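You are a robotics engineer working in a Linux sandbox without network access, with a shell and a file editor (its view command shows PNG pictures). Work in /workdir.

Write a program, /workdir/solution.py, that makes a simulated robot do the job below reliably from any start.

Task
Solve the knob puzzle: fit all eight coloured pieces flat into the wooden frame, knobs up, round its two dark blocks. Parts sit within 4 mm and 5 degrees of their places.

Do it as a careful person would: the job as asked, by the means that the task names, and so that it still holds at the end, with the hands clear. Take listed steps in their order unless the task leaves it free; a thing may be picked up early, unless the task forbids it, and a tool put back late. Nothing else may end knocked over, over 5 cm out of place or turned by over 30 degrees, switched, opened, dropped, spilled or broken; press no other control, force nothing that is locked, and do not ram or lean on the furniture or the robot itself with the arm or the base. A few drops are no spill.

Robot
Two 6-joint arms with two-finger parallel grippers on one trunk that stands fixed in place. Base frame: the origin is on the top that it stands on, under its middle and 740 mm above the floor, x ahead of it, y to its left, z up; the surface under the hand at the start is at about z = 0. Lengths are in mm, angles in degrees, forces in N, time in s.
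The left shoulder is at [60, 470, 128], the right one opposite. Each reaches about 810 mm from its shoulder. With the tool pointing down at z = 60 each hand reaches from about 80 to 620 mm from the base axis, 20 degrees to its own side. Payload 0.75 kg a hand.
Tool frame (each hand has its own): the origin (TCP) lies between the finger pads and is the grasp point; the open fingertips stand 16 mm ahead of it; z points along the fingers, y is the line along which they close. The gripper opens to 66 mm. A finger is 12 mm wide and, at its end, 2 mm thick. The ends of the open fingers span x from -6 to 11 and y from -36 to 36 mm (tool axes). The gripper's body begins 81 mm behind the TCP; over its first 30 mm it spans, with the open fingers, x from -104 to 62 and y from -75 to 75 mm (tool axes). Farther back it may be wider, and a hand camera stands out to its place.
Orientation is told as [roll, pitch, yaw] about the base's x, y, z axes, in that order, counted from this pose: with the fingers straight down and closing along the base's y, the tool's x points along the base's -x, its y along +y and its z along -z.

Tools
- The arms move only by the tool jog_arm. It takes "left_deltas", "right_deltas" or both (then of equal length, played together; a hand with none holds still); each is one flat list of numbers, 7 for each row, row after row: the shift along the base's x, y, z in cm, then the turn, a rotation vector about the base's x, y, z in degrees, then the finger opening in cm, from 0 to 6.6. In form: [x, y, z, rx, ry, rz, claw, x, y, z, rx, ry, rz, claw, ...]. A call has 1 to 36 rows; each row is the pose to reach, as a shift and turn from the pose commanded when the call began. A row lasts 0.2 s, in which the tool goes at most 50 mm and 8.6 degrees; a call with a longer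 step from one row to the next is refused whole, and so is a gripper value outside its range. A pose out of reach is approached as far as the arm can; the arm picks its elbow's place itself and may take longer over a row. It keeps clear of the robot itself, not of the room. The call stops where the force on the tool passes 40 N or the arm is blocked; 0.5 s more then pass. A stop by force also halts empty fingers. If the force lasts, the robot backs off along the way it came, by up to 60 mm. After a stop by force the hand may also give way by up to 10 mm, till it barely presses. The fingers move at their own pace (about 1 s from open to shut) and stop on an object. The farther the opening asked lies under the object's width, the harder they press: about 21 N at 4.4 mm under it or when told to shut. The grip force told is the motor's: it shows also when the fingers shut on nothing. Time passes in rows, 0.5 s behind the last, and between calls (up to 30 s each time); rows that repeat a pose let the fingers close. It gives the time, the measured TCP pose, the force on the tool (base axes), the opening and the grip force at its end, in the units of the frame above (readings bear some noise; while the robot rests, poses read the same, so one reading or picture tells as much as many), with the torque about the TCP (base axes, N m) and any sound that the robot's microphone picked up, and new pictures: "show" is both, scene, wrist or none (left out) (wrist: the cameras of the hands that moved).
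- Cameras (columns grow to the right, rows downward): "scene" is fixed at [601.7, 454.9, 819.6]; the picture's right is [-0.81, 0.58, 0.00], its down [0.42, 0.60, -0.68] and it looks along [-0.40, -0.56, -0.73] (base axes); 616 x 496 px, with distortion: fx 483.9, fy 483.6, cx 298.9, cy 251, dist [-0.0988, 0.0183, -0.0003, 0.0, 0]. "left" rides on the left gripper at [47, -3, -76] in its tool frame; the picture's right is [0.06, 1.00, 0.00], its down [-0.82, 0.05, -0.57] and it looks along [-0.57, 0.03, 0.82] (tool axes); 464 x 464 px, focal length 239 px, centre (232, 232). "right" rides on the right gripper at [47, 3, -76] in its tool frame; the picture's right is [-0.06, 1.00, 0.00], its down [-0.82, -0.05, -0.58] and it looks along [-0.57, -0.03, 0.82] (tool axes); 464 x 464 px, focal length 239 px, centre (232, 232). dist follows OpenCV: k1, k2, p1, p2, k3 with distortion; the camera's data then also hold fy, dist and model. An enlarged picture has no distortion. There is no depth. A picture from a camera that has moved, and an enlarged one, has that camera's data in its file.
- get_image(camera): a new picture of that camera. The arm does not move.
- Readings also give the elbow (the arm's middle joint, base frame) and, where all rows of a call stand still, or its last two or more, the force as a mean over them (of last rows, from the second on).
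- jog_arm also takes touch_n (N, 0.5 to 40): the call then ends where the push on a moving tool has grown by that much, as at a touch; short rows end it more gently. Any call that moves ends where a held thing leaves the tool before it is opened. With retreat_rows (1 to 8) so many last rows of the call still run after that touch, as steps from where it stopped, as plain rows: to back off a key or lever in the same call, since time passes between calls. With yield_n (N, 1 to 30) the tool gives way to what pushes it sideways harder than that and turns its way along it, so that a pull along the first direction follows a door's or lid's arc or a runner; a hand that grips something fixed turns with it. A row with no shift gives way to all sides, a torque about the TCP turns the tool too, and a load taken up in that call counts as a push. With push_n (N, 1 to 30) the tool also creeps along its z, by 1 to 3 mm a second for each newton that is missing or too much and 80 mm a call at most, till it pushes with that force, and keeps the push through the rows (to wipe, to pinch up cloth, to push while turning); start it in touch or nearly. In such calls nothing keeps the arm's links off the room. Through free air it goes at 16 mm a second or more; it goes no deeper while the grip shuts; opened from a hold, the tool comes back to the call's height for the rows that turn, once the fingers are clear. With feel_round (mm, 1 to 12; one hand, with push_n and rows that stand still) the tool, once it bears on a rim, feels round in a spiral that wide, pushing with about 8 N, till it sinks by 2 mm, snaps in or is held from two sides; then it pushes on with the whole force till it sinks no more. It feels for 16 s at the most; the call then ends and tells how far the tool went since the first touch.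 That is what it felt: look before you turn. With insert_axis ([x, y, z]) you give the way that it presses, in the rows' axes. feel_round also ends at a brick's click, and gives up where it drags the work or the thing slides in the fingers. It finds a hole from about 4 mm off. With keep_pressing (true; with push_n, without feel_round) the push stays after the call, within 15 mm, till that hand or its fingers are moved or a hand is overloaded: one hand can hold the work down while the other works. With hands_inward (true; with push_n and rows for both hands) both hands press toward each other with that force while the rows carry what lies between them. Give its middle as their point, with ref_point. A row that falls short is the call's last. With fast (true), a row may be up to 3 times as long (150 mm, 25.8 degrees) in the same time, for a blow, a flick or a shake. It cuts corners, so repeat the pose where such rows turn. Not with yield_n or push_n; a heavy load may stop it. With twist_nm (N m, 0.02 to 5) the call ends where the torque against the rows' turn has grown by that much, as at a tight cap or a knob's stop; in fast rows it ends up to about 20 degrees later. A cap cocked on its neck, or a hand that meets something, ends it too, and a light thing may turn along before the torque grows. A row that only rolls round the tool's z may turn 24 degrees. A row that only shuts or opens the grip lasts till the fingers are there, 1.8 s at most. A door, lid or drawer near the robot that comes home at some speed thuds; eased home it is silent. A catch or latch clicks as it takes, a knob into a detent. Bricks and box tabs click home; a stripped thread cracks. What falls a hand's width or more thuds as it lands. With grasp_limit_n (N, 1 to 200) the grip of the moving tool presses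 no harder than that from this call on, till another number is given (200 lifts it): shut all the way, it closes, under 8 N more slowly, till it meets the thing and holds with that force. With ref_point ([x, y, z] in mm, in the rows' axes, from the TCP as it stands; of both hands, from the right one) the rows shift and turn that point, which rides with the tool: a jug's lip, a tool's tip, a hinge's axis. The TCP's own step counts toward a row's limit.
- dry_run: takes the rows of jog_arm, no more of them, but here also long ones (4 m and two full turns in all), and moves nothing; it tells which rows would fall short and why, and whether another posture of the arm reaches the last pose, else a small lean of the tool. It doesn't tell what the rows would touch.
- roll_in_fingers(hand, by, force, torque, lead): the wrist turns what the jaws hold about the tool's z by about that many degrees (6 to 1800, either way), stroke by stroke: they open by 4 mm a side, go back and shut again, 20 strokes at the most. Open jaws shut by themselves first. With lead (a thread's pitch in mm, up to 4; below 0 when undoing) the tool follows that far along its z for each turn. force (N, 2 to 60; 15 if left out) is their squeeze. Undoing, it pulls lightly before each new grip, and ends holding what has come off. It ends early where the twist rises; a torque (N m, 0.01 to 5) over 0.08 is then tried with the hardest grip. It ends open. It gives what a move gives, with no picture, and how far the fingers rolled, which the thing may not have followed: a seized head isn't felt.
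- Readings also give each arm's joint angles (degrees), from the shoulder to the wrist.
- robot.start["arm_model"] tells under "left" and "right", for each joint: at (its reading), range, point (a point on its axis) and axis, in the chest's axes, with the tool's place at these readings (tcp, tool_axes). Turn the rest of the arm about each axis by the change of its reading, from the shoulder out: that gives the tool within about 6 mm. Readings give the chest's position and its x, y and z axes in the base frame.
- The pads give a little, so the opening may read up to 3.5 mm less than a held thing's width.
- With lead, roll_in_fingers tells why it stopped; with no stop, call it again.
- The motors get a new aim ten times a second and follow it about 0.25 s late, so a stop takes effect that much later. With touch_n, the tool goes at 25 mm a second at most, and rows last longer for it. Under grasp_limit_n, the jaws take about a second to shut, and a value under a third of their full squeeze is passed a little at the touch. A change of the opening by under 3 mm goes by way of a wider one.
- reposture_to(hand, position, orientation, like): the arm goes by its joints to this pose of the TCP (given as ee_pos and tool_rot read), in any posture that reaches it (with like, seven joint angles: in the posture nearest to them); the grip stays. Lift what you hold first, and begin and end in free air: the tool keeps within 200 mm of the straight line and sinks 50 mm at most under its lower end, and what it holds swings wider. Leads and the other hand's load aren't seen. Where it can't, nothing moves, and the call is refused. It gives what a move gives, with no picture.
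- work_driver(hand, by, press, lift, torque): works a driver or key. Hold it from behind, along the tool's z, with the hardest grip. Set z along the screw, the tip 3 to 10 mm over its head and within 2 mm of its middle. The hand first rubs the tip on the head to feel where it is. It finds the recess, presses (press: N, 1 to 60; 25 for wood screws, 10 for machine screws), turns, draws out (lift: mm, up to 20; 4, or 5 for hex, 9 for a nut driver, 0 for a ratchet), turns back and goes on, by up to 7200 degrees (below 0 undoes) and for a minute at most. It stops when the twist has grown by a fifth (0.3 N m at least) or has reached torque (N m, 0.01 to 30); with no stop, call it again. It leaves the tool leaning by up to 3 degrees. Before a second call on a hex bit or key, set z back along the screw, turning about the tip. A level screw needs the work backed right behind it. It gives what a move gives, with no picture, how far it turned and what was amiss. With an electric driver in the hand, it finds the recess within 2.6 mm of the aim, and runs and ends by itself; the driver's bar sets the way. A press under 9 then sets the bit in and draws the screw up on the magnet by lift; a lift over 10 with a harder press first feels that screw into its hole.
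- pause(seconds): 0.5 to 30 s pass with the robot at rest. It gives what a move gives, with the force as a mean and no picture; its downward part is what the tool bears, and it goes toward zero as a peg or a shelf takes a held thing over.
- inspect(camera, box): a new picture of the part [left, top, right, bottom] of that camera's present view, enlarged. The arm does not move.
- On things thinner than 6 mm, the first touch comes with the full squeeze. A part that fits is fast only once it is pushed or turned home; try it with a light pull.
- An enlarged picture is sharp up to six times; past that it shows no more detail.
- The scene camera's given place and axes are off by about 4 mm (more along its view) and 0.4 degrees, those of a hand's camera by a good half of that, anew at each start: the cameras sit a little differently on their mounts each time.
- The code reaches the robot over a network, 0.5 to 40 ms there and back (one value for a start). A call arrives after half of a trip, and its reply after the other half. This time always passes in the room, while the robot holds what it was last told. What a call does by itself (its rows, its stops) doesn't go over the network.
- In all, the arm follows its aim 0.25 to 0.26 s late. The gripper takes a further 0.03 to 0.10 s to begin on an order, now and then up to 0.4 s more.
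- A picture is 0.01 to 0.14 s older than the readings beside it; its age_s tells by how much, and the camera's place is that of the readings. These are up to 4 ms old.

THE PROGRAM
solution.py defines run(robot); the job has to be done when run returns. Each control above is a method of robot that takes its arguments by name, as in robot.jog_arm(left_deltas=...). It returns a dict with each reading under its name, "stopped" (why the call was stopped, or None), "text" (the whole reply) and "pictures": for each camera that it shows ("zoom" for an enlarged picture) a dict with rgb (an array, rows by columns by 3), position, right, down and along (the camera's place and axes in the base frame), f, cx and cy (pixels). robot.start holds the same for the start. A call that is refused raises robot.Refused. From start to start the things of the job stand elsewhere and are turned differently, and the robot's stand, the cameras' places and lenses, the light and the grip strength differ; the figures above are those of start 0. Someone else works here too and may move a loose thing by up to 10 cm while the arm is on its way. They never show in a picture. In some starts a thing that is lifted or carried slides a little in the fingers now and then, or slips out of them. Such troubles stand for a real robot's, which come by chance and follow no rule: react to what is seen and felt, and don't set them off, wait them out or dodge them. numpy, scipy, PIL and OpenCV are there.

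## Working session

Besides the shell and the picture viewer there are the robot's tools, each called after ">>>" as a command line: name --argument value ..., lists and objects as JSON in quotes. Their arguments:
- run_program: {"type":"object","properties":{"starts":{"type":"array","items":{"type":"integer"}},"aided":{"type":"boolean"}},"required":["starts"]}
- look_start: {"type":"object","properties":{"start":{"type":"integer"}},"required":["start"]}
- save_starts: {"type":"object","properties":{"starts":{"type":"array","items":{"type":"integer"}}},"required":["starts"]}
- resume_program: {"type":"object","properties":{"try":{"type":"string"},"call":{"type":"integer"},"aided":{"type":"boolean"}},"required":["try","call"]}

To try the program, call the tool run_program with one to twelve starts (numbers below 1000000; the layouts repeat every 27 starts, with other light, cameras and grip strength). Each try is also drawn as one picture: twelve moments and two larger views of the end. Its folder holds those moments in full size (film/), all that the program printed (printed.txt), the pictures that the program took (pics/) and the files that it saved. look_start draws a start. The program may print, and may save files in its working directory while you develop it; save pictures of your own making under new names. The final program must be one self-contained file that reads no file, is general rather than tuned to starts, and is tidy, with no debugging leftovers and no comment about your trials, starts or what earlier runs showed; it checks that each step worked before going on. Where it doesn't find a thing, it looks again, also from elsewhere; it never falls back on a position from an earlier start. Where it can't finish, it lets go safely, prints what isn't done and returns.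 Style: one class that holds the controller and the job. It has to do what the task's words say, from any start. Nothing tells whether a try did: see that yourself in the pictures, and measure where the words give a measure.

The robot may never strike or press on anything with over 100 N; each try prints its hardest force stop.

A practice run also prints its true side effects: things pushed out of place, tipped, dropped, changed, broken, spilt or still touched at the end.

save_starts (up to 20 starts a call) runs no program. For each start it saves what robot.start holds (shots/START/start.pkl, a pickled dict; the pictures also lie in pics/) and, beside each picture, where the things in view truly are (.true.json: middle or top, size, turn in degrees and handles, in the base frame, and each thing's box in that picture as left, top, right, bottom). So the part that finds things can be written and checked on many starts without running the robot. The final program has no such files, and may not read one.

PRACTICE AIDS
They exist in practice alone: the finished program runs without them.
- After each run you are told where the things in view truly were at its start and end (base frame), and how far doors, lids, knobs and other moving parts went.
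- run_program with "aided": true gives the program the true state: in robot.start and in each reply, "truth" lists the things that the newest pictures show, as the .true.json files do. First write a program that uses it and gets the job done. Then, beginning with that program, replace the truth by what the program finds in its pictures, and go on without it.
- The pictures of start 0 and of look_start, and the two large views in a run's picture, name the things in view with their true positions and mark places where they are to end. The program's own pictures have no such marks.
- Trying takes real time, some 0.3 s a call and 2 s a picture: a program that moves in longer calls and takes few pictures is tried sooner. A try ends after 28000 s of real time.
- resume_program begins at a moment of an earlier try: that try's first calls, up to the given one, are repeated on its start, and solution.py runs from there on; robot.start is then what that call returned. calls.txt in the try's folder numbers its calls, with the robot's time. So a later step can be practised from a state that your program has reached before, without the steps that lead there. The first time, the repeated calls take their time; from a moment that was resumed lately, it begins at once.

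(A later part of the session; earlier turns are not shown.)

```bash
cd /workdir; grep -E "PLAN|TROUBLE|UNSEATED|SABOT|SAYS|dry|SPOT|OVERVIEW" runs/021_start24/dev.txt | cut -c1-165 | sed 's/ bias.*//; s/{0:.*} //' | head -75
```

```text
  31     UNSEATED purple [0.0 0.0 0.0 y0.0 t0.0] sh0.00 n0 sc0 aside0.0 free [0.0 -0.0 -0.0 y0.0 t0.0] up-0.0 0.00 TRUE[ 310.3 -518.1  166. ] z0 t0
  31 OVERVIEW [390.7 -200.6 -0.4 y-90.2 t0.0] [ 2.8 -0.4 -0. ] 2.2 [ 46.7   1.8 -75.5] seated 0
  94 PLAN red right 240 lean 0 True 0.8 cpu2
 149 OVERVIEW [390.6 -201.1 0.5 y-90.1 t0.0] [ 2.7 -0.9 -0. ] 2.2 [ 46.7   1.8 -75.5] seated 1
 150 PLAN pink right 48 lean 10 True 1.7 cpu2
 190 SABOTAGE small pink [-0.1 2.2 0.0 y0.9 t0.0] aside 4.1 up 0.4 TRUE[ 381. -239.  -89.] z10 t1
 207 OVERVIEW [390.2 -200.6 -0.0 y-90.4 t0.0] [ 3.1 -0.4 -0. ] 2.2 [ 46.7   1.8 -75.5] seated 2
 208 PLAN yellow right 204 lean 0 True 0.7 cpu2
 248 SABOTAGE mid yellow [-2.0 -3.5 0.0 y-1.1 t0.0] aside 4.1 up 12.2 TRUE[ 415.3 -237.   -92. ] z22 t1
 264     UNSEATED pink [-0.6 3.5 -0.0 y1.9 t0.0] sh0.77 n131 sc97 aside4.2 free [-0.6 3.4 -0.4 y2.0 t0.6] up-0.2 1.19 TRUE[ 381. -239.  -88.] z10 t0
 264     UNSEATED yellow [-1.3 -2.2 0.0 y0.1 t0.0] sh0.30 n43 sc11 aside2.5 free [-3.4 -3.9 5.8 y6.9 t9.1] up8.5 7.77 TRUE[ 418.8 -237.1  -83. ] z10 t20
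 264 OVERVIEW [391.4 -201.3 0.7 y-90.0 t0.0] [ 2.4 -1.  -0. ] 2.2 [ 46.7   1.8 -75.5] seated 1
 265 PLAN yellow right 156 lean 0 True 0.7 cpu2
 333 OVERVIEW [393.0 -200.3 0.7 y-89.9 t0.0] [ 2.4 -1.1 -0. ] 2.2 [ 46.7   1.8 -75.5] seated 3
 334 PLAN blue right 168 lean 10 True 1.6 cpu3
 353 SABOTAGE drop blue
 360 TROUBLE RuntimeError("the blue piece's knob is not between the fingers")
 390     UNSEATED blue [-2.8 -0.4 -0.0 y0.9 t0.0] sh0.05 n9 sc0 aside3.4 free [-5.7 0.4 -0.8 y-1.7 t4.0] up-0.1 10.14 TRUE[ 401.7 -190.9   78. ] z10 t90
 390     UNSEATED purple [0.0 0.0 0.0 y0.0 t0.0] sh0.00 n0 sc0 aside0.0 free [0.0 0.0 -0.0 y0.0 t0.0] up-0.0 0.00 TRUE[ 310.3 -518.1  166. ] z0 t0
 390 OVERVIEW [390.5 -200.0 -0.7 y-90.2 t0.0] [ 3.  -0.5 -0. ] 2.2 [ 46.7   1.8 -75.5] seated 3
 458 PLAN orange right 120 lean 0 True 0.7 cpu3
 496 TROUBLE RuntimeError('the orange piece is not seen in the fingers')
 506 SPOT [508.9 -352.0 0.0 y3.2 t0.0] cpu4
 510 TROUBLE in recover RuntimeError('the orange piece is not seen in the fingers')
 561     UNSEATED blue [0.5 -0.2 -0.0 y-0.2 t0.0] sh0.03 n4 sc0 aside0.7 free [-3.0 -2.5 -1.1 y0.9 t1.0] up-0.4 11.85 TRUE[ 378.4 -189.4   26. ] z-13 t123
 561     UNSEATED purple [0.0 0.0 0.0 y0.0 t0.0] sh0.00 n0 sc0 aside0.0 free [0.0 0.0 0.0 y0.0 t0.0] up0.0 0.00 TRUE[ 310.3 -518.1  166. ] z0 t0
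 561 OVERVIEW [390.6 -200.4 -0.5 y-90.1 t0.0] [ 2.9 -0.4 -0. ] 2.2 [ 46.7   1.8 -75.5] seated 3
 612 PLAN blue right 240 lean 0 True 0.6 cpu3
 618 TROUBLE RuntimeError('the blue piece is not where it was')
 646     UNSEATED blue [-0.2 -0.5 -0.0 y0.1 t0.0] sh0.03 n4 sc0 aside0.5 free [-3.2 -2.4 -0.9 y1.2 t1.0] up-0.2 8.10 TRUE[ 378.4 -189.4   26. ] z-13 t123
 646     UNSEATED purple [0.0 0.0 0.0 y0.0 t0.0] sh0.00 n0 sc0 aside0.0 free [0.0 0.0 0.0 y0.0 t0.0] up0.0 0.00 TRUE[ 310.3 -518.1  166. ] z0 t0
 646 OVERVIEW [391.0 -200.7 -0.2 y-90.1 t0.0] [ 2.9 -0.5 -0. ] 2.2 [ 46.7   1.8 -75.5] seated 3
 697 PLAN blue right 120 lean 0 True 0.8 cpu3
 702 TROUBLE RuntimeError('the blue piece is not where it was')
 729     UNSEATED blue [-0.5 -0.8 -0.0 y0.3 t0.0] sh0.03 n4 sc0 aside1.0 free [-0.5 -2.5 -1.0 y0.6 t0.5] up-0.7 7.07 TRUE[ 378.4 -189.4   26. ] z-13 t123
 729     UNSEATED purple [0.0 0.0 0.0 y0.0 t0.0] sh0.00 n0 sc0 aside0.0 free [0.0 0.0 -0.0 y0.0 t0.0] up-0.0 0.00 TRUE[ 310.3 -518.1  166. ] z0 t0
 729 OVERVIEW [391.0 -200.4 -0.6 y-90.2 t0.0] [ 2.9 -0.4 -0. ] 2.2 [ 46.7   1.8 -75.5] seated 3
 780 PLAN blue right 72 lean 0 True 0.8 cpu2
 785 TROUBLE RuntimeError('the blue piece is not where it was')
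 812     UNSEATED blue [0.6 -0.3 -0.0 y-0.2 t0.0] sh0.03 n4 sc0 aside0.8 free [0.6 -2.3 -1.5 y-0.1 t0.2] up-1.4 6.14 TRUE[ 378.4 -189.4   26. ] z-13 t123
 812     UNSEATED purple [0.0 0.0 0.0 y-0.0 t0.0] sh0.00 n0 sc0 aside0.0 free [0.0 0.0 0.0 y-0.0 t0.0] up0.0 0.00 TRUE[ 310.3 -518.1  166. ] z0 t0
 812 OVERVIEW [390.9 -200.2 -0.2 y-90.2 t0.0] [ 2.9 -0.4 -0. ] 2.2 [ 46.7   1.8 -75.5] seated 3
 863 PLAN purple right 288 lean 20 True 3.7 cpu2
 900 SABOTAGE mid purple [-3.3 -2.3 0.0 y0.6 t0.0] aside 4.6 up 8.3 TRUE[ 416. -136.  -90.] z18 t0
 917     UNSEATED blue [-0.8 0.6 -0.0 y0.2 t0.0] sh0.02 n3 sc0 aside1.1 free [-2.1 -3.9 0.8 y0.4 t2.0] up2.4 16.62 TRUE[ 378.4 -189.4   26. ] z-13 t123
 917     UNSEATED purple [-3.1 -2.2 0.0 y0.5 t0.0] sh0.65 n117 sc74 aside4.0 free [-3.7 -1.9 5.7 y0.4 t6.7] up5.8 2.25 TRUE[ 417. -139.  -90.] z10 t13
 917 OVERVIEW [390.2 -200.4 0.8 y-90.1 t0.0] [ 3.  -0.9 -0. ] 2.2 [ 46.7   1.8 -75.5] seated 3
 984 PLAN purple right 108 lean 0 True 0.7 cpu2
1039     UNSEATED blue [-0.6 -0.3 -0.0 y0.3 t0.0] sh0.03 n4 sc0 aside0.8 free [-4.8 -0.4 -0.6 y-0.4 t3.1] up0.2 6.22 TRUE[ 378.4 -189.4   26. ] z-13 t123
1039 OVERVIEW [392.0 -199.6 -0.5 y-90.2 t0.0] [ 2.9 -0.8 -0. ] 2.2 [ 46.7   1.8 -75.5] seated 4
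1106 PLAN green right 252 lean 0 True 1.2 cpu4
1145 SABOTAGE big green [-4.9 6.3 0.0 y2.1 t0.0] aside 10.6 up 11.3 TRUE[ 345.4 -173.3  -88. ] z21 t1
1161     UNSEATED blue [0.7 0.3 -0.0 y0.0 t0.0] sh0.02 n4 sc0 aside0.8 free [-0.6 -1.8 0.5 y-0.9 t0.9] up1.1 2.01 TRUE[ 389.1 -193.4   16. ] z-2 t114
1161     UNSEATED green [-0.0 0.6 -0.0 y0.1 t0.0] sh0.27 n36 sc9 aside0.6 free [-0.0 5.3 1.7 y2.4 t4.7] up5.4 3.53 TRUE[ 344.7 -173.7  -86. ] z15 t8
1161 OVERVIEW [390.4 -200.8 0.8 y-90.0 t0.0] [ 2.9 -0.9 -0. ] 2.2 [ 46.7   1.8 -75.5] seated 4
1228 PLAN green right 348 lean 0 True 0.7 cpu3
1300     UNSEATED blue [-0.1 -0.9 -0.0 y-0.4 t0.0] sh0.07 n11 sc1 aside1.0 free [-0.9 -1.3 0.6 y-0.8 t1.7] up1.9 1.35 TRUE[ 389.7 -193.1   14. ] z-1 t113
1300 OVERVIEW [390.0 -199.4 0.3 y-90.4 t0.0] [ 3.4 -0.6 -0. ] 2.2 [ 46.7   1.8 -75.5] seated 5
1368 PLAN white right 228 lean 20 True 2.5 cpu4
1430 SAYS stops so far: 1, the hardest at 40 N | stopped in row 3 (right hand): the force on the tool passed its limit at 40 N (the readings are from after the stop)
1430 TROUBLE RuntimeError('the right arm was stopped: stopped in row 3 (right hand): the force on the tool passed its limit at 40 N (the readings are from after the 
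1431 SAYS stops so far: 1, the hardest at 40 N
1433 SAYS stops so far: 1, the hardest at 40 N
1438 SPOT [232.2 -22.8 0.0 y-27.3 t0.0] cpu6
1440 SAYS stops so far: 1, the hardest at 40 N
1443 SAYS stops so far: 1, the hardest at 40 N
1444 SAYS stops so far: 1, the hardest at 40 N
1445 SAYS stops so far: 1, the hardest at 40 N
1446 SAYS stops so far: 1, the hardest at 40 N
1447 SAYS stops so far: 1, the hardest at 40 N
1448 SAYS stops so far: 1, the hardest at 40 N
1449 SAYS stops so far: 1, the hardest at 40 N
1450 SAYS stops so far: 1, the hardest at 40 N
1451 SAYS stops so far: 1, the hardest at 40 N
1452 SAYS stops so far: 1, the hardest at 40 N
```

```bash
cd /workdir && grep -E "PLAN|TROUBLE|UNSEATED|SABOT|SAYS|dry|SPOT" runs/021_start14/dev.txt | cut -c1-185 | head -40; grep OVERVIEW runs/021_start14/dev.txt | head -1 | cut -c1-150
```

```text
  33     UNSEATED pink [0.0 0.0 0.0 y0.0 t0.0] sh0.00 n0 sc0 aside0.0 free [0.0 0.0 0.0 y0.0 t0.0] up0.0 0.00 TRUE[ 136.   16. -161.] z0 t0 old
  33     UNSEATED white [0.0 -0.0 0.0 y0.0 t0.0] sh0.00 n0 sc0 aside0.0 free [0.0 -0.0 0.0 y0.0 t0.0] up0.0 0.00 TRUE[219.5  18.6 -39. ] z0 t0 old
  67 PLAN red right 300 lean 0 True 0.8 cpu2
 123 PLAN pink right 36 lean 0 True 0.8 cpu2
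 163 SABOTAGE small pink [2.0 -1.0 0.0 y1.3 t0.0] aside 3.8 up 11.7 TRUE[ 432. -320.  -35.] z21 t1
 179     UNSEATED pink [2.6 0.3 0.0 y1.8 t0.0] sh0.42 n63 sc24 aside3.2 free [4.2 -1.1 5.5 y2.6 t2.7] up6.2 2.95 TRUE[ 433. -320.  -31.] z13 t12
 180 PLAN pink right 336 lean 0 True 0.8 cpu2
 235 PLAN yellow right 108 lean 20 True 3.5 cpu2
 277 SABOTAGE mid yellow [2.9 2.8 0.0 y-3.1 t0.0] aside 6.8 up 8.4 TRUE[ 458.2 -285.7  -39. ] z18 t1
 294     UNSEATED yellow [2.8 0.0 0.0 y-0.7 t0.0] sh0.22 n26 sc5 aside3.1 free [4.3 4.5 7.8 y-3.4 t1.4] up8.4 22.05 TRUE[ 459.2 -285.7  -39. ] z18 t0
 295 PLAN yellow right 204 lean 0 True 0.7 cpu2
 355 PLAN blue right 216 lean 0 True 0.7 cpu3
 376 SABOTAGE drop blue
 383 TROUBLE RuntimeError("the blue piece's knob is not between the fingers")
 412     UNSEATED blue [0.8 -0.2 -0.0 y-0.2 t0.0] sh0.03 n5 sc0 aside1.0 free [1.1 -1.1 0.2 y-0.2 t0.6] up0.3 1.52 TRUE[ 403.  -264.2  -36. ] z10 t7
 412     UNSEATED white [0.0 -0.0 0.0 y0.0 t0.0] sh0.00 n0 sc0 aside0.0 free [0.0 -0.0 0.0 y0.0 t0.0] up0.0 0.00 TRUE[219.5  18.6 -39. ] z0 t0
 424 PLAN blue right 168 lean 0 True 0.7 cpu3
 482 PLAN orange right 168 lean 0 True 0.7 cpu4
 524 SABOTAGE small orange [-2.0 -1.0 0.0 y0.3 t0.0] aside 1.7 up 1.8 TRUE[ 414.5 -233.6  -35. ] z10 t1
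   dry: right hand would fall short: row 17 (row 17: the arm would meet the robot's body; short by 70.0 mm and 0.0 degrees; no clear posture reaches the last pose from here)
   dry: right hand would fall short: row 18 (row 18: the arm would meet the robot's body; short by 70.0 mm and 0.0 degrees; no clear posture reaches the last pose from here)
   dry: right hand would fall short: row 16 (row 16: the arm would meet the robot's body; short by 71.0 mm and 0.0 degrees; no clear posture reaches the last pose from here)
   dry: right hand would fall short: row 23 (row 23: the arm would meet the robot's body; short by 73.0 mm and 0.0 degrees; no clear posture reaches the last pose from here)
   dry: right hand would fall short: row 28 (row 28: the arm would meet the robot's body; short by 74.0 mm and 0.0 degrees; no clear posture reaches the last pose from here)
   dry: right hand would fall short: row 13 (row 13: the arm would meet the robot's body; short by 60.0 mm and 0.0 degrees; no clear posture reaches the last pose from here)
   dry: right hand would fall short: row 16 (row 16: the arm would meet the robot's body; short by 70.0 mm and 0.0 degrees; no clear posture reaches the last pose from here)
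   dry: right hand would fall short: row 15 (row 15: the arm would meet the robot's body; short by 73.0 mm and 0.0 degrees; no clear posture reaches the last pose from here)
   dry: right hand would fall short: row 28 (row 28: the arm would meet the robot's body; short by 74.0 mm and 0.0 degrees; no clear posture reaches the last pose from here)
   dry: right hand would fall short: row 23 (row 23: the arm would meet the robot's body; short by 71.0 mm and 1.0 degrees; no clear posture reaches the last pose from here)
   dry: right hand would fall short: row 28 (row 28: the arm would meet the robot's body; short by 73.0 mm and 0.0 degrees; no clear posture reaches the last pose from here)
   dry: right hand would fall short: row 29 (row 29: the arm would meet the robot's body; short by 67.0 mm and 0.0 degrees; no clear posture reaches the last pose from here)
   dry: right hand would fall short: row 24 (row 24: the arm would meet the robot's body; short by 73.0 mm and 0.0 degrees; no clear posture reaches the last pose from here)
   dry: right hand would fall short: row 21 (row 21: the arm would meet the robot's body; short by 73.0 mm and 0.0 degrees; no clear posture reaches the last pose from here)
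   dry: right hand would fall short: row 23 (row 23: the arm would meet the robot's body; short by 72.0 mm and 0.0 degrees; no clear posture reaches the last pose from here)
   dry: right hand would fall short: row 23 (row 23: the arm would meet the robot's body; short by 73.0 mm and 1.0 degrees; no clear posture reaches the last pose from here)
   dry: right hand would fall short: row 17 (row 17: the arm would meet the robot's body; short by 57.0 mm and 0.0 degrees; no clear posture reaches the last pose from here)
   dry: right hand would fall short: row 23 (row 23: the arm would meet the robot's body; short by 74.0 mm and 1.0 degrees; no clear posture reaches the last pose from here)
   dry: right hand would fall short: row 24, 25, 26 (row 24: the arm would meet the robot's body; short by 4.0 mm and 2.0 degrees; no clear posture reaches the last pose from here)
   dry: right hand would fall short: row 23 (row 23: the arm would meet the robot's body; short by 72.0 mm and 0.0 degrees; no clear posture reaches the last pose from here)
   dry: right hand would fall short: row 16 (row 16: the arm would meet the robot's body; short by 58.0 mm and 0.0 degrees; no clear posture reaches the last pose from here)
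  33 OVERVIEW [400.8 -285.9 2.3 y-36.0 t0.0] [-1.9  0.9 -0. ] -1.5 [ 45.8   1.8 -74.6] {0: 648, 1: 704} seated 0 bias [-0.07, 0.11, -0.11, -0.0, -0.0,
```

```bash
cd /workdir && ls && wc -l src/*.py main.py && cat solution.py
```

```text
__pycache__
build.sh
col.py
dev.py
ed.py
kin.py
main.py
mont.py
off.py
pics
plot.py
probe_cap.py
probe_motion.py
puz.py
rect.py
runs
sab.py
shots
solution.py
src
start0
survey.py
t1.py
t10.py
t11.py
t12.py
t13.py
t14.py
t15.py
t16.py
t17.py
t18.py
t19.py
t2.py
t20.py
t21.py
t22.py
t23.py
t24.py
t3.py
t4.py
t5.py
t6.py
t7.py
t8.py
t9.py
v1.py
v2.py
vis.py
walls.py
xlib.py
   111 src/a_head.py
    70 src/b_models.py
   173 src/c_arm.py
   324 src/d_vision.py
   166 src/e_plan.py
   349 src/f_job.py
  1193 main.py
  2386 total
import sys; sys.path.insert(0,'/workdir')
from sab import run
```

```bash
cd /workdir && cat src/a_head.py src/b_models.py src/c_arm.py
```

```text
"""Fit the eight pieces of a knob puzzle into their wooden frame.

Lengths are in mm, angles in degrees, and poses are 4 x 4 matrices in the base frame.
A piece's origin lies in its underside below the knob, the frame's in the middle of its underside.
"""
import itertools
from types import SimpleNamespace

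import cv2
import numpy as np
from numpy.linalg import inv, norm
from scipy.spatial.transform import Rotation

# The only tiling of the frame, seen from above. Capitals mark the cells that carry a knob.
TILING = """
    purple orange ORANGE orange blue   yellow yellow
    PURPLE purple orange blue   blue   YELLOW yellow
    purple white  orange BLUE   pink   pink   yellow
    purple WHITE  white  blue   block  PINK   pink
    green  block  white  white  red    pink   red
    green  green  GREEN  green  red    RED    red
"""
PIECES = ("red", "pink", "yellow", "blue", "orange", "purple", "white", "green")
CELL = 20.0
PIECE_HALF, PIECE_TOP, BEVEL = 9.5, 12.0, 1.5
KNOB_RADIUS, KNOB_TOP = 6.5, 32.0
FRAME_OUTER, FRAME_INNER = (85.7, 75.7), (70.6, 60.6)
FRAME_FLOOR, FRAME_TOP, BLOCK_HALF = 10.0, 18.0, 9.6

# Hue, hue tolerance, least and greatest saturation, with the table's colour taken as grey.
TINTS = {
    "red": (2.4, 9, 0.45, 2), "orange": (20, 6, 0.63, 2), "yellow": (43, 7, 0.6, 2),
    "green": (123, 35, 0.22, 2), "blue": (214, 25, 0.25, 2), "purple": (276, 25, 0.22, 2),
    "pink": (343, 10, 0.35, 2), "frame": (29.5, 8, 0.28, 0.66),
}

SHOULDERS = {"left": np.array([60.0, 470.0, 128.0]), "right": np.array([60.0, -470.0, 128.0])}
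UPPER_ARM, FOREARM, HAND_LENGTH, ELBOW_BEND = 305.9, 300.0, 200.0, 11.2
JOINT_LOW = np.array([-110, -95, 10, -100, 12, -170])
JOINT_HIGH = np.array([110, 66, 172, 100, 122, 170])
TOOL_DOWN = np.diag([-1.0, 1.0, -1.0, 1.0])
PAD_X, TIP_Z, TIP_CORNER = 3.0, 16.0, (7.9, 0.5)
WIDE, NARROW, SHUT = 6.6, 3.2, 0.0

# Outermost points of the gripper's body and of its two cameras, in tool axes.
HAND_POINTS = np.array([(x, side * y, z) for side in (-1, 1) for x, y, z in (
    (18, 75, -80), (-18, 75, -80), (18, 75, -104), (-18, 75, -104), (56, 15, -66), (64, 15, -85),
    (-60, 20, -110), (-100, 26, -96), (-118, 26, -120), (-100, 26, -145), (40, 35, -200), (-40, 35, -200))])
UPPER_ARM_POINTS = np.array([(-15, -35, 305), (-15, 35, 305)])

HAND_ZOOM = (82, 0, 382, 300)
OVERLOOKS = ((25, -50, -172), (25, 50, -172))
GRASP_YAWS, GRASP_LEANS = range(0, 360, 12), (0, 10, -10, 20, -20, 28, -28, 35, -35, 42, -42)

# Heights of a piece's underside over the table and over the frame's floor, and of the empty tool.
CARRY_HEIGHT, APPROACH, HOVER, TRAVEL_HEIGHT = 56.0, 48.0, 14.5, 105.0
PARKING = {"left": (240.0, 380.0, 240.0), "right": (300.0, -400.0, 260.0)}
ROUNDS = 30
LOOKOUTS = (("right", 200, -150), ("left", 250, 110), ("right", 400, -300),
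            ("right", 260, -410), ("left", 400, 60), ("right", 140, -260))


def pose(position=(0, 0, 0), turn=(0, 0, 0)):
    """The pose with this position and this rotation vector."""
    result = np.eye(4)
    result[:3, :3] = cv2.Rodrigues(np.radians(np.array(turn, float)))[0]
    result[:3, 3] = position
    return result


def lying(x, y, yaw, z=0.0):
    return pose((x, y, z), (0, 0, yaw))


def raised(place, height):
    return pose((0, 0, height)) @ place


def turned(place, turn, about):
    """The pose after a turn about a point, both in the base frame."""
    return pose(about, turn) @ pose(-np.asarray(about, float)) @ place


def apply(place, points):
    return np.asarray(points, float) @ place[:3, :3].T + place[:3, 3]


def turn_of(place):
    return Rotation.from_matrix(place[:3, :3]).as_rotvec(degrees=True)


def yaw_of(place):
    return np.degrees(np.arctan2(place[1, 0] - place[0, 1], place[0, 0] + place[1, 1]))


def tilt_of(place):
    return np.degrees(np.arccos(np.clip(place[2, 2], -1, 1)))


def levelled(place):
    return lying(*place[:2, 3], yaw_of(place), place[2, 3])


def wrap(angle):
    return (angle + 180) % 360 - 180


def ramp(value):
    """A soft step from 0 to 1 round zero."""
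    return np.clip(value + 0.5, 0, 1)


class KnobPuzzle:
    """The arms' controller, the vision and the job. A step that fails raises RuntimeError."""

    def __init__(self, robot):
        self.robot = robot
        self.arms = {hand: self.new_arm(hand) for hand in SHOULDERS}
        self.read(robot.start)
        for hand, arm in self.arms.items():
            arm.aim = self.forward(hand, arm.joints + self.lead(hand, arm.joints, 0))
        self.models = {name: self.piece_model(name) for name in PIECES}
        self.models["frame"] = self.frame_model()
        self.table_colours = {}
        self.walls = {}
        self.extent = np.array([480.0, 570.0, 0.0])
        self.setbacks = []
        self.places = {}
        self.seated = {}

    # ------------------------------------------------------------------ shapes

    @staticmethod
    def cells_of(word):
        """The middles, in the frame, of the tiling's cells that bear this word."""
        rows = [row.split() for row in TILING.strip().splitlines()]
        return [(CELL * (i - 3), CELL * (2.5 - j))
                for j, row in enumerate(rows) for i, entry in enumerate(row) if entry == word]

    @staticmethod
    def rectangle(middle, half, margin):
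        """Points along the sides of a rectangle, short of its corners, and their outward normals."""
        points, normals = [], []
        for axis, sign in itertools.product((0, 1), (-1, 1)):
            normal, length = sign * np.eye(2)[axis], half[1 - axis] - margin
            for along in np.linspace(-length, length, int(length) + 1):
                points.append(middle + half[axis] * normal + along * np.eye(2)[1 - axis])
                normals.append(normal)
        return np.array(points), np.array(normals)

    def piece_model(self, name):
        """A piece as cells, as boxes that block the view, and as edges with their side's profile."""
        knob = self.cells_of(name.upper())[0]
        cells = np.array([knob] + self.cells_of(name)) - knob
        points, normals = [], []
        for cell in cells:
            point, normal = self.rectangle(cell, (PIECE_HALF, PIECE_HALF), 2.0)
            outer = norm((cell + CELL * normal)[:, None] - cells, axis=2).min(1) > 1
            points.append(point[outer])
            normals.append(normal[outer])
        boxes = [[(*(np.minimum(a, b) - PIECE_HALF), 0), (*(np.maximum(a, b) + PIECE_HALF), PIECE_TOP - BEVEL / 2)]
                 for a, b in itertools.combinations(cells, 2) if norm(a - b) < CELL + 1]
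        profile = np.array([(0, 0), (0, PIECE_TOP - BEVEL), (-BEVEL, PIECE_TOP)])
        return SimpleNamespace(
            cells=cells, boxes=np.array(boxes), knob=True, top=PIECE_TOP, slot=pose((*knob, FRAME_FLOOR)),
            middle=(cells.min(0) + cells.max(0)) / 2, radius=45.0,
            edges=[(name, np.vstack(points), np.vstack(normals), profile)])

    def frame_model(self):
        (ox, oy), (ix, iy), top = FRAME_OUTER, FRAME_INNER, FRAME_TOP - BEVEL / 2
        boxes = [[(-ox, -oy, 0), (-ix, oy, top)], [(ix, -oy, 0), (ox, oy, top)],
                 [(-ox, -oy, 0), (ox, -iy, top)], [(-ox, iy, 0), (ox, oy, top)]]
        edges = [("frame", *self.rectangle(np.zeros(2), FRAME_OUTER, 9),
                  np.array([(0, 0), (0, FRAME_TOP - 0.6), (-0.6, FRAME_TOP)]))]
        for cell in np.array(self.cells_of("block")):
            boxes.append([(*(cell - BLOCK_HALF), FRAME_FLOOR), (*(cell + BLOCK_HALF), top)])
            edges.append(("block", *self.rectangle(cell, (BLOCK_HALF, BLOCK_HALF), 2.5),
                          np.array([(0, FRAME_FLOOR), (0, FRAME_TOP - BEVEL), (-BEVEL, FRAME_TOP)])))
        return SimpleNamespace(boxes=np.array(boxes), knob=False, top=FRAME_TOP, edges=edges,
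                               middle=np.zeros(2), radius=112.0)

    # ------------------------------------------------------------------ arms

    @staticmethod
    def new_arm(hand):
        """An arm's state: lean and spin correct its readings, bias and drag its friction model."""
        side = 1 if hand == "right" else -1
        mount = pose((47, 2.8 * side, -76))
        mount[:3, :3] = Rotation.from_matrix(
            [[-0.06 * side, -0.817, -0.574], [0.998, -0.049 * side, -0.034 * side], [0, -0.575, 0.818]]).as_matrix()
        return SimpleNamespace(mount=mount, mount_known=False, lean=np.zeros(3), spin=0.0, tilt_doubt=3.0,
                               bias=np.zeros(6), drag=np.zeros(6), claw=WIDE, parked=False,
                               held=None, grip=None, origin=None)

    @staticmethod
    def inverse(hand, tool):
        """The six joint angles at which the robot reads this tool pose."""
        x, y, z = tool[:3, 3] - HAND_LENGTH * tool[:3, 2] - SHOULDERS[hand]
        azimuth, out, span = np.arctan2(y, x), np.hypot(x, y), norm((x, y, z))
        upper = np.arctan2(z, out) + np.arccos(
            np.clip((UPPER_ARM ** 2 + span ** 2 - FOREARM ** 2) / (2 * UPPER_ARM * span), -1, 1))
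        fore = np.arctan2(z - UPPER_ARM * np.sin(upper), out - UPPER_ARM * np.cos(upper))
        forearm = pose(turn=(0, 0, np.degrees(azimuth))) @ pose(turn=(0, -np.degrees(fore), 0))
        wrist = (forearm.T @ tool @ pose(turn=(0, -90, 0)))[:3, :3]
        angles = np.degrees([azimuth, np.pi / 2 - upper, upper - fore, np.arctan2(wrist[1, 0], -wrist[2, 0]),
                             np.arccos(np.clip(wrist[0, 0], -1, 1)), np.arctan2(wrist[0, 1], wrist[0, 2])])
        return angles + (0, -ELBOW_BEND, ELBOW_BEND, 0, 0, 0)

    @staticmethod
    def forward(hand, joints):
        """The tool pose that the robot reads at these joint angles."""
        return (pose(SHOULDERS[hand], (0, 0, joints[0])) @ pose(turn=(0, joints[1] + ELBOW_BEND - 90, 0))
                @ pose((UPPER_ARM, 0, 0), (0, joints[2] - ELBOW_BEND, 0)) @ pose(turn=(joints[3], 0, 0))
                @ pose((FOREARM, 0, 0), (0, joints[4], 0)) @ pose(turn=(joints[5], 0, 0))
                @ pose((HAND_LENGTH, 0, 0), (0, 90, 0)))

    @staticmethod
    def heading(hand, position):
        """The direction from an arm's shoulder to a position."""
        return np.degrees(np.arctan2(*(position - SHOULDERS[hand])[1::-1]))

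    def tool_for(self, hand, joints):
        """The tool's true pose at these joint angles: the wrist leans and spins against its readings."""
        arm, tool = self.arms[hand], self.forward(hand, joints)
        lean = apply(lying(0, 0, self.heading(hand, tool[:3, 3])), arm.lean)
        return turned(tool, lean, tool[:3, 3]) @ lying(0, 0, arm.spin)

    def joints_for(self, hand, tool):
        arm = self.arms[hand]
        lean = apply(lying(0, 0, self.heading(hand, tool[:3, 3])), arm.lean)
        return self.inverse(hand, turned(tool, -lean, tool[:3, 3]) @ lying(0, 0, -arm.spin))

    def read(self, reply):
        for hand, arm in self.arms.items():
            if hand + "_ee_pos" in reply:
                tool = pose(reply[hand + "_ee_pos"])
                tool[:3, :3] = Rotation.from_euler("xyz", reply[hand + "_tool_rot"], degrees=True).as_matrix()
                arm.joints = self.inverse(hand, tool @ TOOL_DOWN)
                arm.opening, arm.angles = reply[hand + "_opening"], reply[hand + "_joint angles"]

    def tool(self, hand):
        return self.tool_for(hand, self.arms[hand].joints)

    def rows(self, hand, aims):
        """Commanded poses as the flat list that jog_arm takes."""
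        arm, rows, last = self.arms[hand], [], np.zeros(3)
        for aim in aims:
            turn = turn_of(aim @ inv(arm.aim))
            last = min(turn, turn * (1 - 360 / max(norm(turn), 1e-9)) if norm(last) > 90 else turn,
                       key=lambda option: norm(option - last))
            rows += [*(aim - arm.aim)[:3, 3] / 10, *last, arm.claw]
        return [float(value) for value in rows]

    def send(self, hand, aims):
        """Command these poses one after the other, in rows that are short enough."""
        arm, steps = self.arms[hand], []
        for start, end in zip([arm.aim] + aims, aims):
            shift, turn = (end - start)[:3, 3], turn_of(end @ inv(start))
            count = int(max(norm(shift) / 48, norm(turn) / 8.4)) + 1
            steps += [pose(shift * part) @ turned(start, turn * part, start[:3, 3])
                      for part in np.arange(1, count + 1) / count]
        while steps:
            count = 1
            while count < min(len(steps), 36) and norm(turn_of(steps[count] @ inv(arm.aim))) < 165:
                count += 1
            reply = self.robot.jog_arm(**{hand + "_deltas": self.rows(hand, steps[:count])})
            self.read(reply)
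            arm.aim, steps = steps[count - 1], steps[count:]
            if reply["stopped"]:
                arm.aim = self.forward(hand, arm.joints)
                raise RuntimeError(f"the {hand} arm was stopped: {reply['stopped']}")

    def anchor(self, hand):
        """Command the present aim outright, so that the robot's aim and this program's agree."""
        arm = self.arms[hand]
        angles = Rotation.from_matrix((arm.aim @ TOOL_DOWN)[:3, :3]).as_euler("xyz", degrees=True)
        self.read(self.robot.reposture_to(hand=hand, position=arm.aim[:3, 3].tolist(), orientation=angles.tolist(),
                                          like=list(arm.angles)))
        arm.bias[:] = 0

    def lead(self, hand, joints, way):
        """How far the command must lead the joints to move them one way (1, -1) or to hold them (0)."""
        arm, stretch = self.arms[hand], np.sin(np.radians(joints[1] + ELBOW_BEND))
        sag = np.array([0, -0.68 - 0.72 * stretch, -0.6, 0, 0, 0])
        friction = np.array([0.27, 0.45 + 0.45 * max(stretch, 0), 0.38 - 0.16 * stretch, 0.1, 0.12, 0.23])
        return sag + arm.bias + way * friction * (1 + arm.drag)

    def follow(self, hand, path, learn=True):
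        """Lead the joints along a path against their friction, and learn from where they stop."""
        arm = self.arms[hand]
        ways = np.clip(np.diff(np.vstack([arm.joints, path]), axis=0) * len(path) / 0.05, -1, 1)
        aims = [self.forward(hand, joints + self.lead(hand, joints, way)) for joints, way in zip(path, ways)]
        goal, way = path[-1], ways[-1]
        rest, arm.parked = self.lead(hand, goal, 0), False
        self.send(hand, aims + aims[-1:] * 2 + [self.forward(hand, goal + rest)])
        if learn:
            miss = np.clip(goal - arm.joints, -0.6, 0.6)
            friction = (self.lead(hand, goal, 1) - rest) / (1 + arm.drag)
            arm.bias += np.array([0.2, 0.45, 0.25, 0.15, 0.2, 0.2]) * miss
            arm.drag = np.clip(arm.drag + 0.12 * miss * way / friction, -0.7, 1.5)

    def set_claw(self, hand, claw):
        arm = self.arms[hand]
        arm.claw = claw
        self.send(hand, [arm.aim] * 2)

    def leg(self, hand, start, end, step, arc=False):
        """Poses from start to end, straight or round the shoulder, turning as the wrist's range allows."""
        first, last = self.joints_for(hand, start), self.joints_for(hand, end)
        spin = (last - first) @ (1, 0, 0, 0, 0, -1)
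        spin += wrap(yaw_of(end @ inv(start)) - spin)
        swing = turn_of(pose(turn=(0, 0, -spin)) @ end @ inv(start))
        shift = (end - start)[:3, 3]
        count = int(1.5 * max(norm(shift) / step, np.hypot(spin, norm(swing)) / 7)) + 1
        a, b = (complex(*(place[:3, 3] - SHOULDERS[hand])[:2]) for place in (start, end))
        poses = []
        for part in (1 - np.cos(np.pi * np.arange(1, count + 1) / count)) / 2:
            place = pose(turn=(0, 0, spin * part)) @ pose(turn=swing * part) @ start
            place[:3, 3] = start[:3, 3] + shift * part
            if arc:
                point = a * (b / a) ** part
                place[:2, 3] = SHOULDERS[hand][:2] + (point.real, point.imag)
            poses.append(place)
        return poses

    def move(self, hand, goal, step=12.0, learn=True):
        """Go straight to a pose."""
        self.follow(hand, [self.joints_for(hand, place) for place in self.leg(hand, self.tool(hand), goal, step)], learn)

    def error(self, hand, goal, point):
        """The shift of a point of the tool, and the turn, that are missing to the goal."""
        tool = self.tool(hand)
        return np.r_[apply(goal, point) - apply(tool, point), turn_of(goal @ inv(tool))]

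    def trim(self, hand, goal, point, learn=True):
        """Correct a small error with as few joints as will do, since each one that slips adds scatter."""
        joints, error = self.arms[hand].joints, self.error(hand, goal, point)
        for free, axes in (([3, 4, 5], [0, 1, 5]), ([1, 3, 4, 5], [0, 1, 2, 5])):
            nudges = np.eye(6)[free]
            effect = np.array([self.error(hand, self.tool_for(hand, joints + nudge), point) for nudge in nudges]).T
            change = np.linalg.solve(effect[axes], error[axes])
            left = error - effect @ change
            if abs(left[2]) < 1 and norm(left[3:5]) < 1.4 and abs(change).max() < 3:
                return self.follow(hand, [joints + np.where(abs(change) > 0.07, change, 0) @ nudges], learn)
        self.move(hand, goal, learn=learn)

    def settle(self, hand, goal, point, tolerance):
        """Bring a point of the tool to within about the tolerance of its goal, in plan and in yaw."""
        for slack in tolerance * np.linspace(1, 2, 10):
            error = self.error(hand, goal, point)
            if norm(error[:2]) < slack and abs(error[5]) < slack and norm(error[2:5] / (1 + slack)) < 1:
                return
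            self.trim(hand, goal, point)
```

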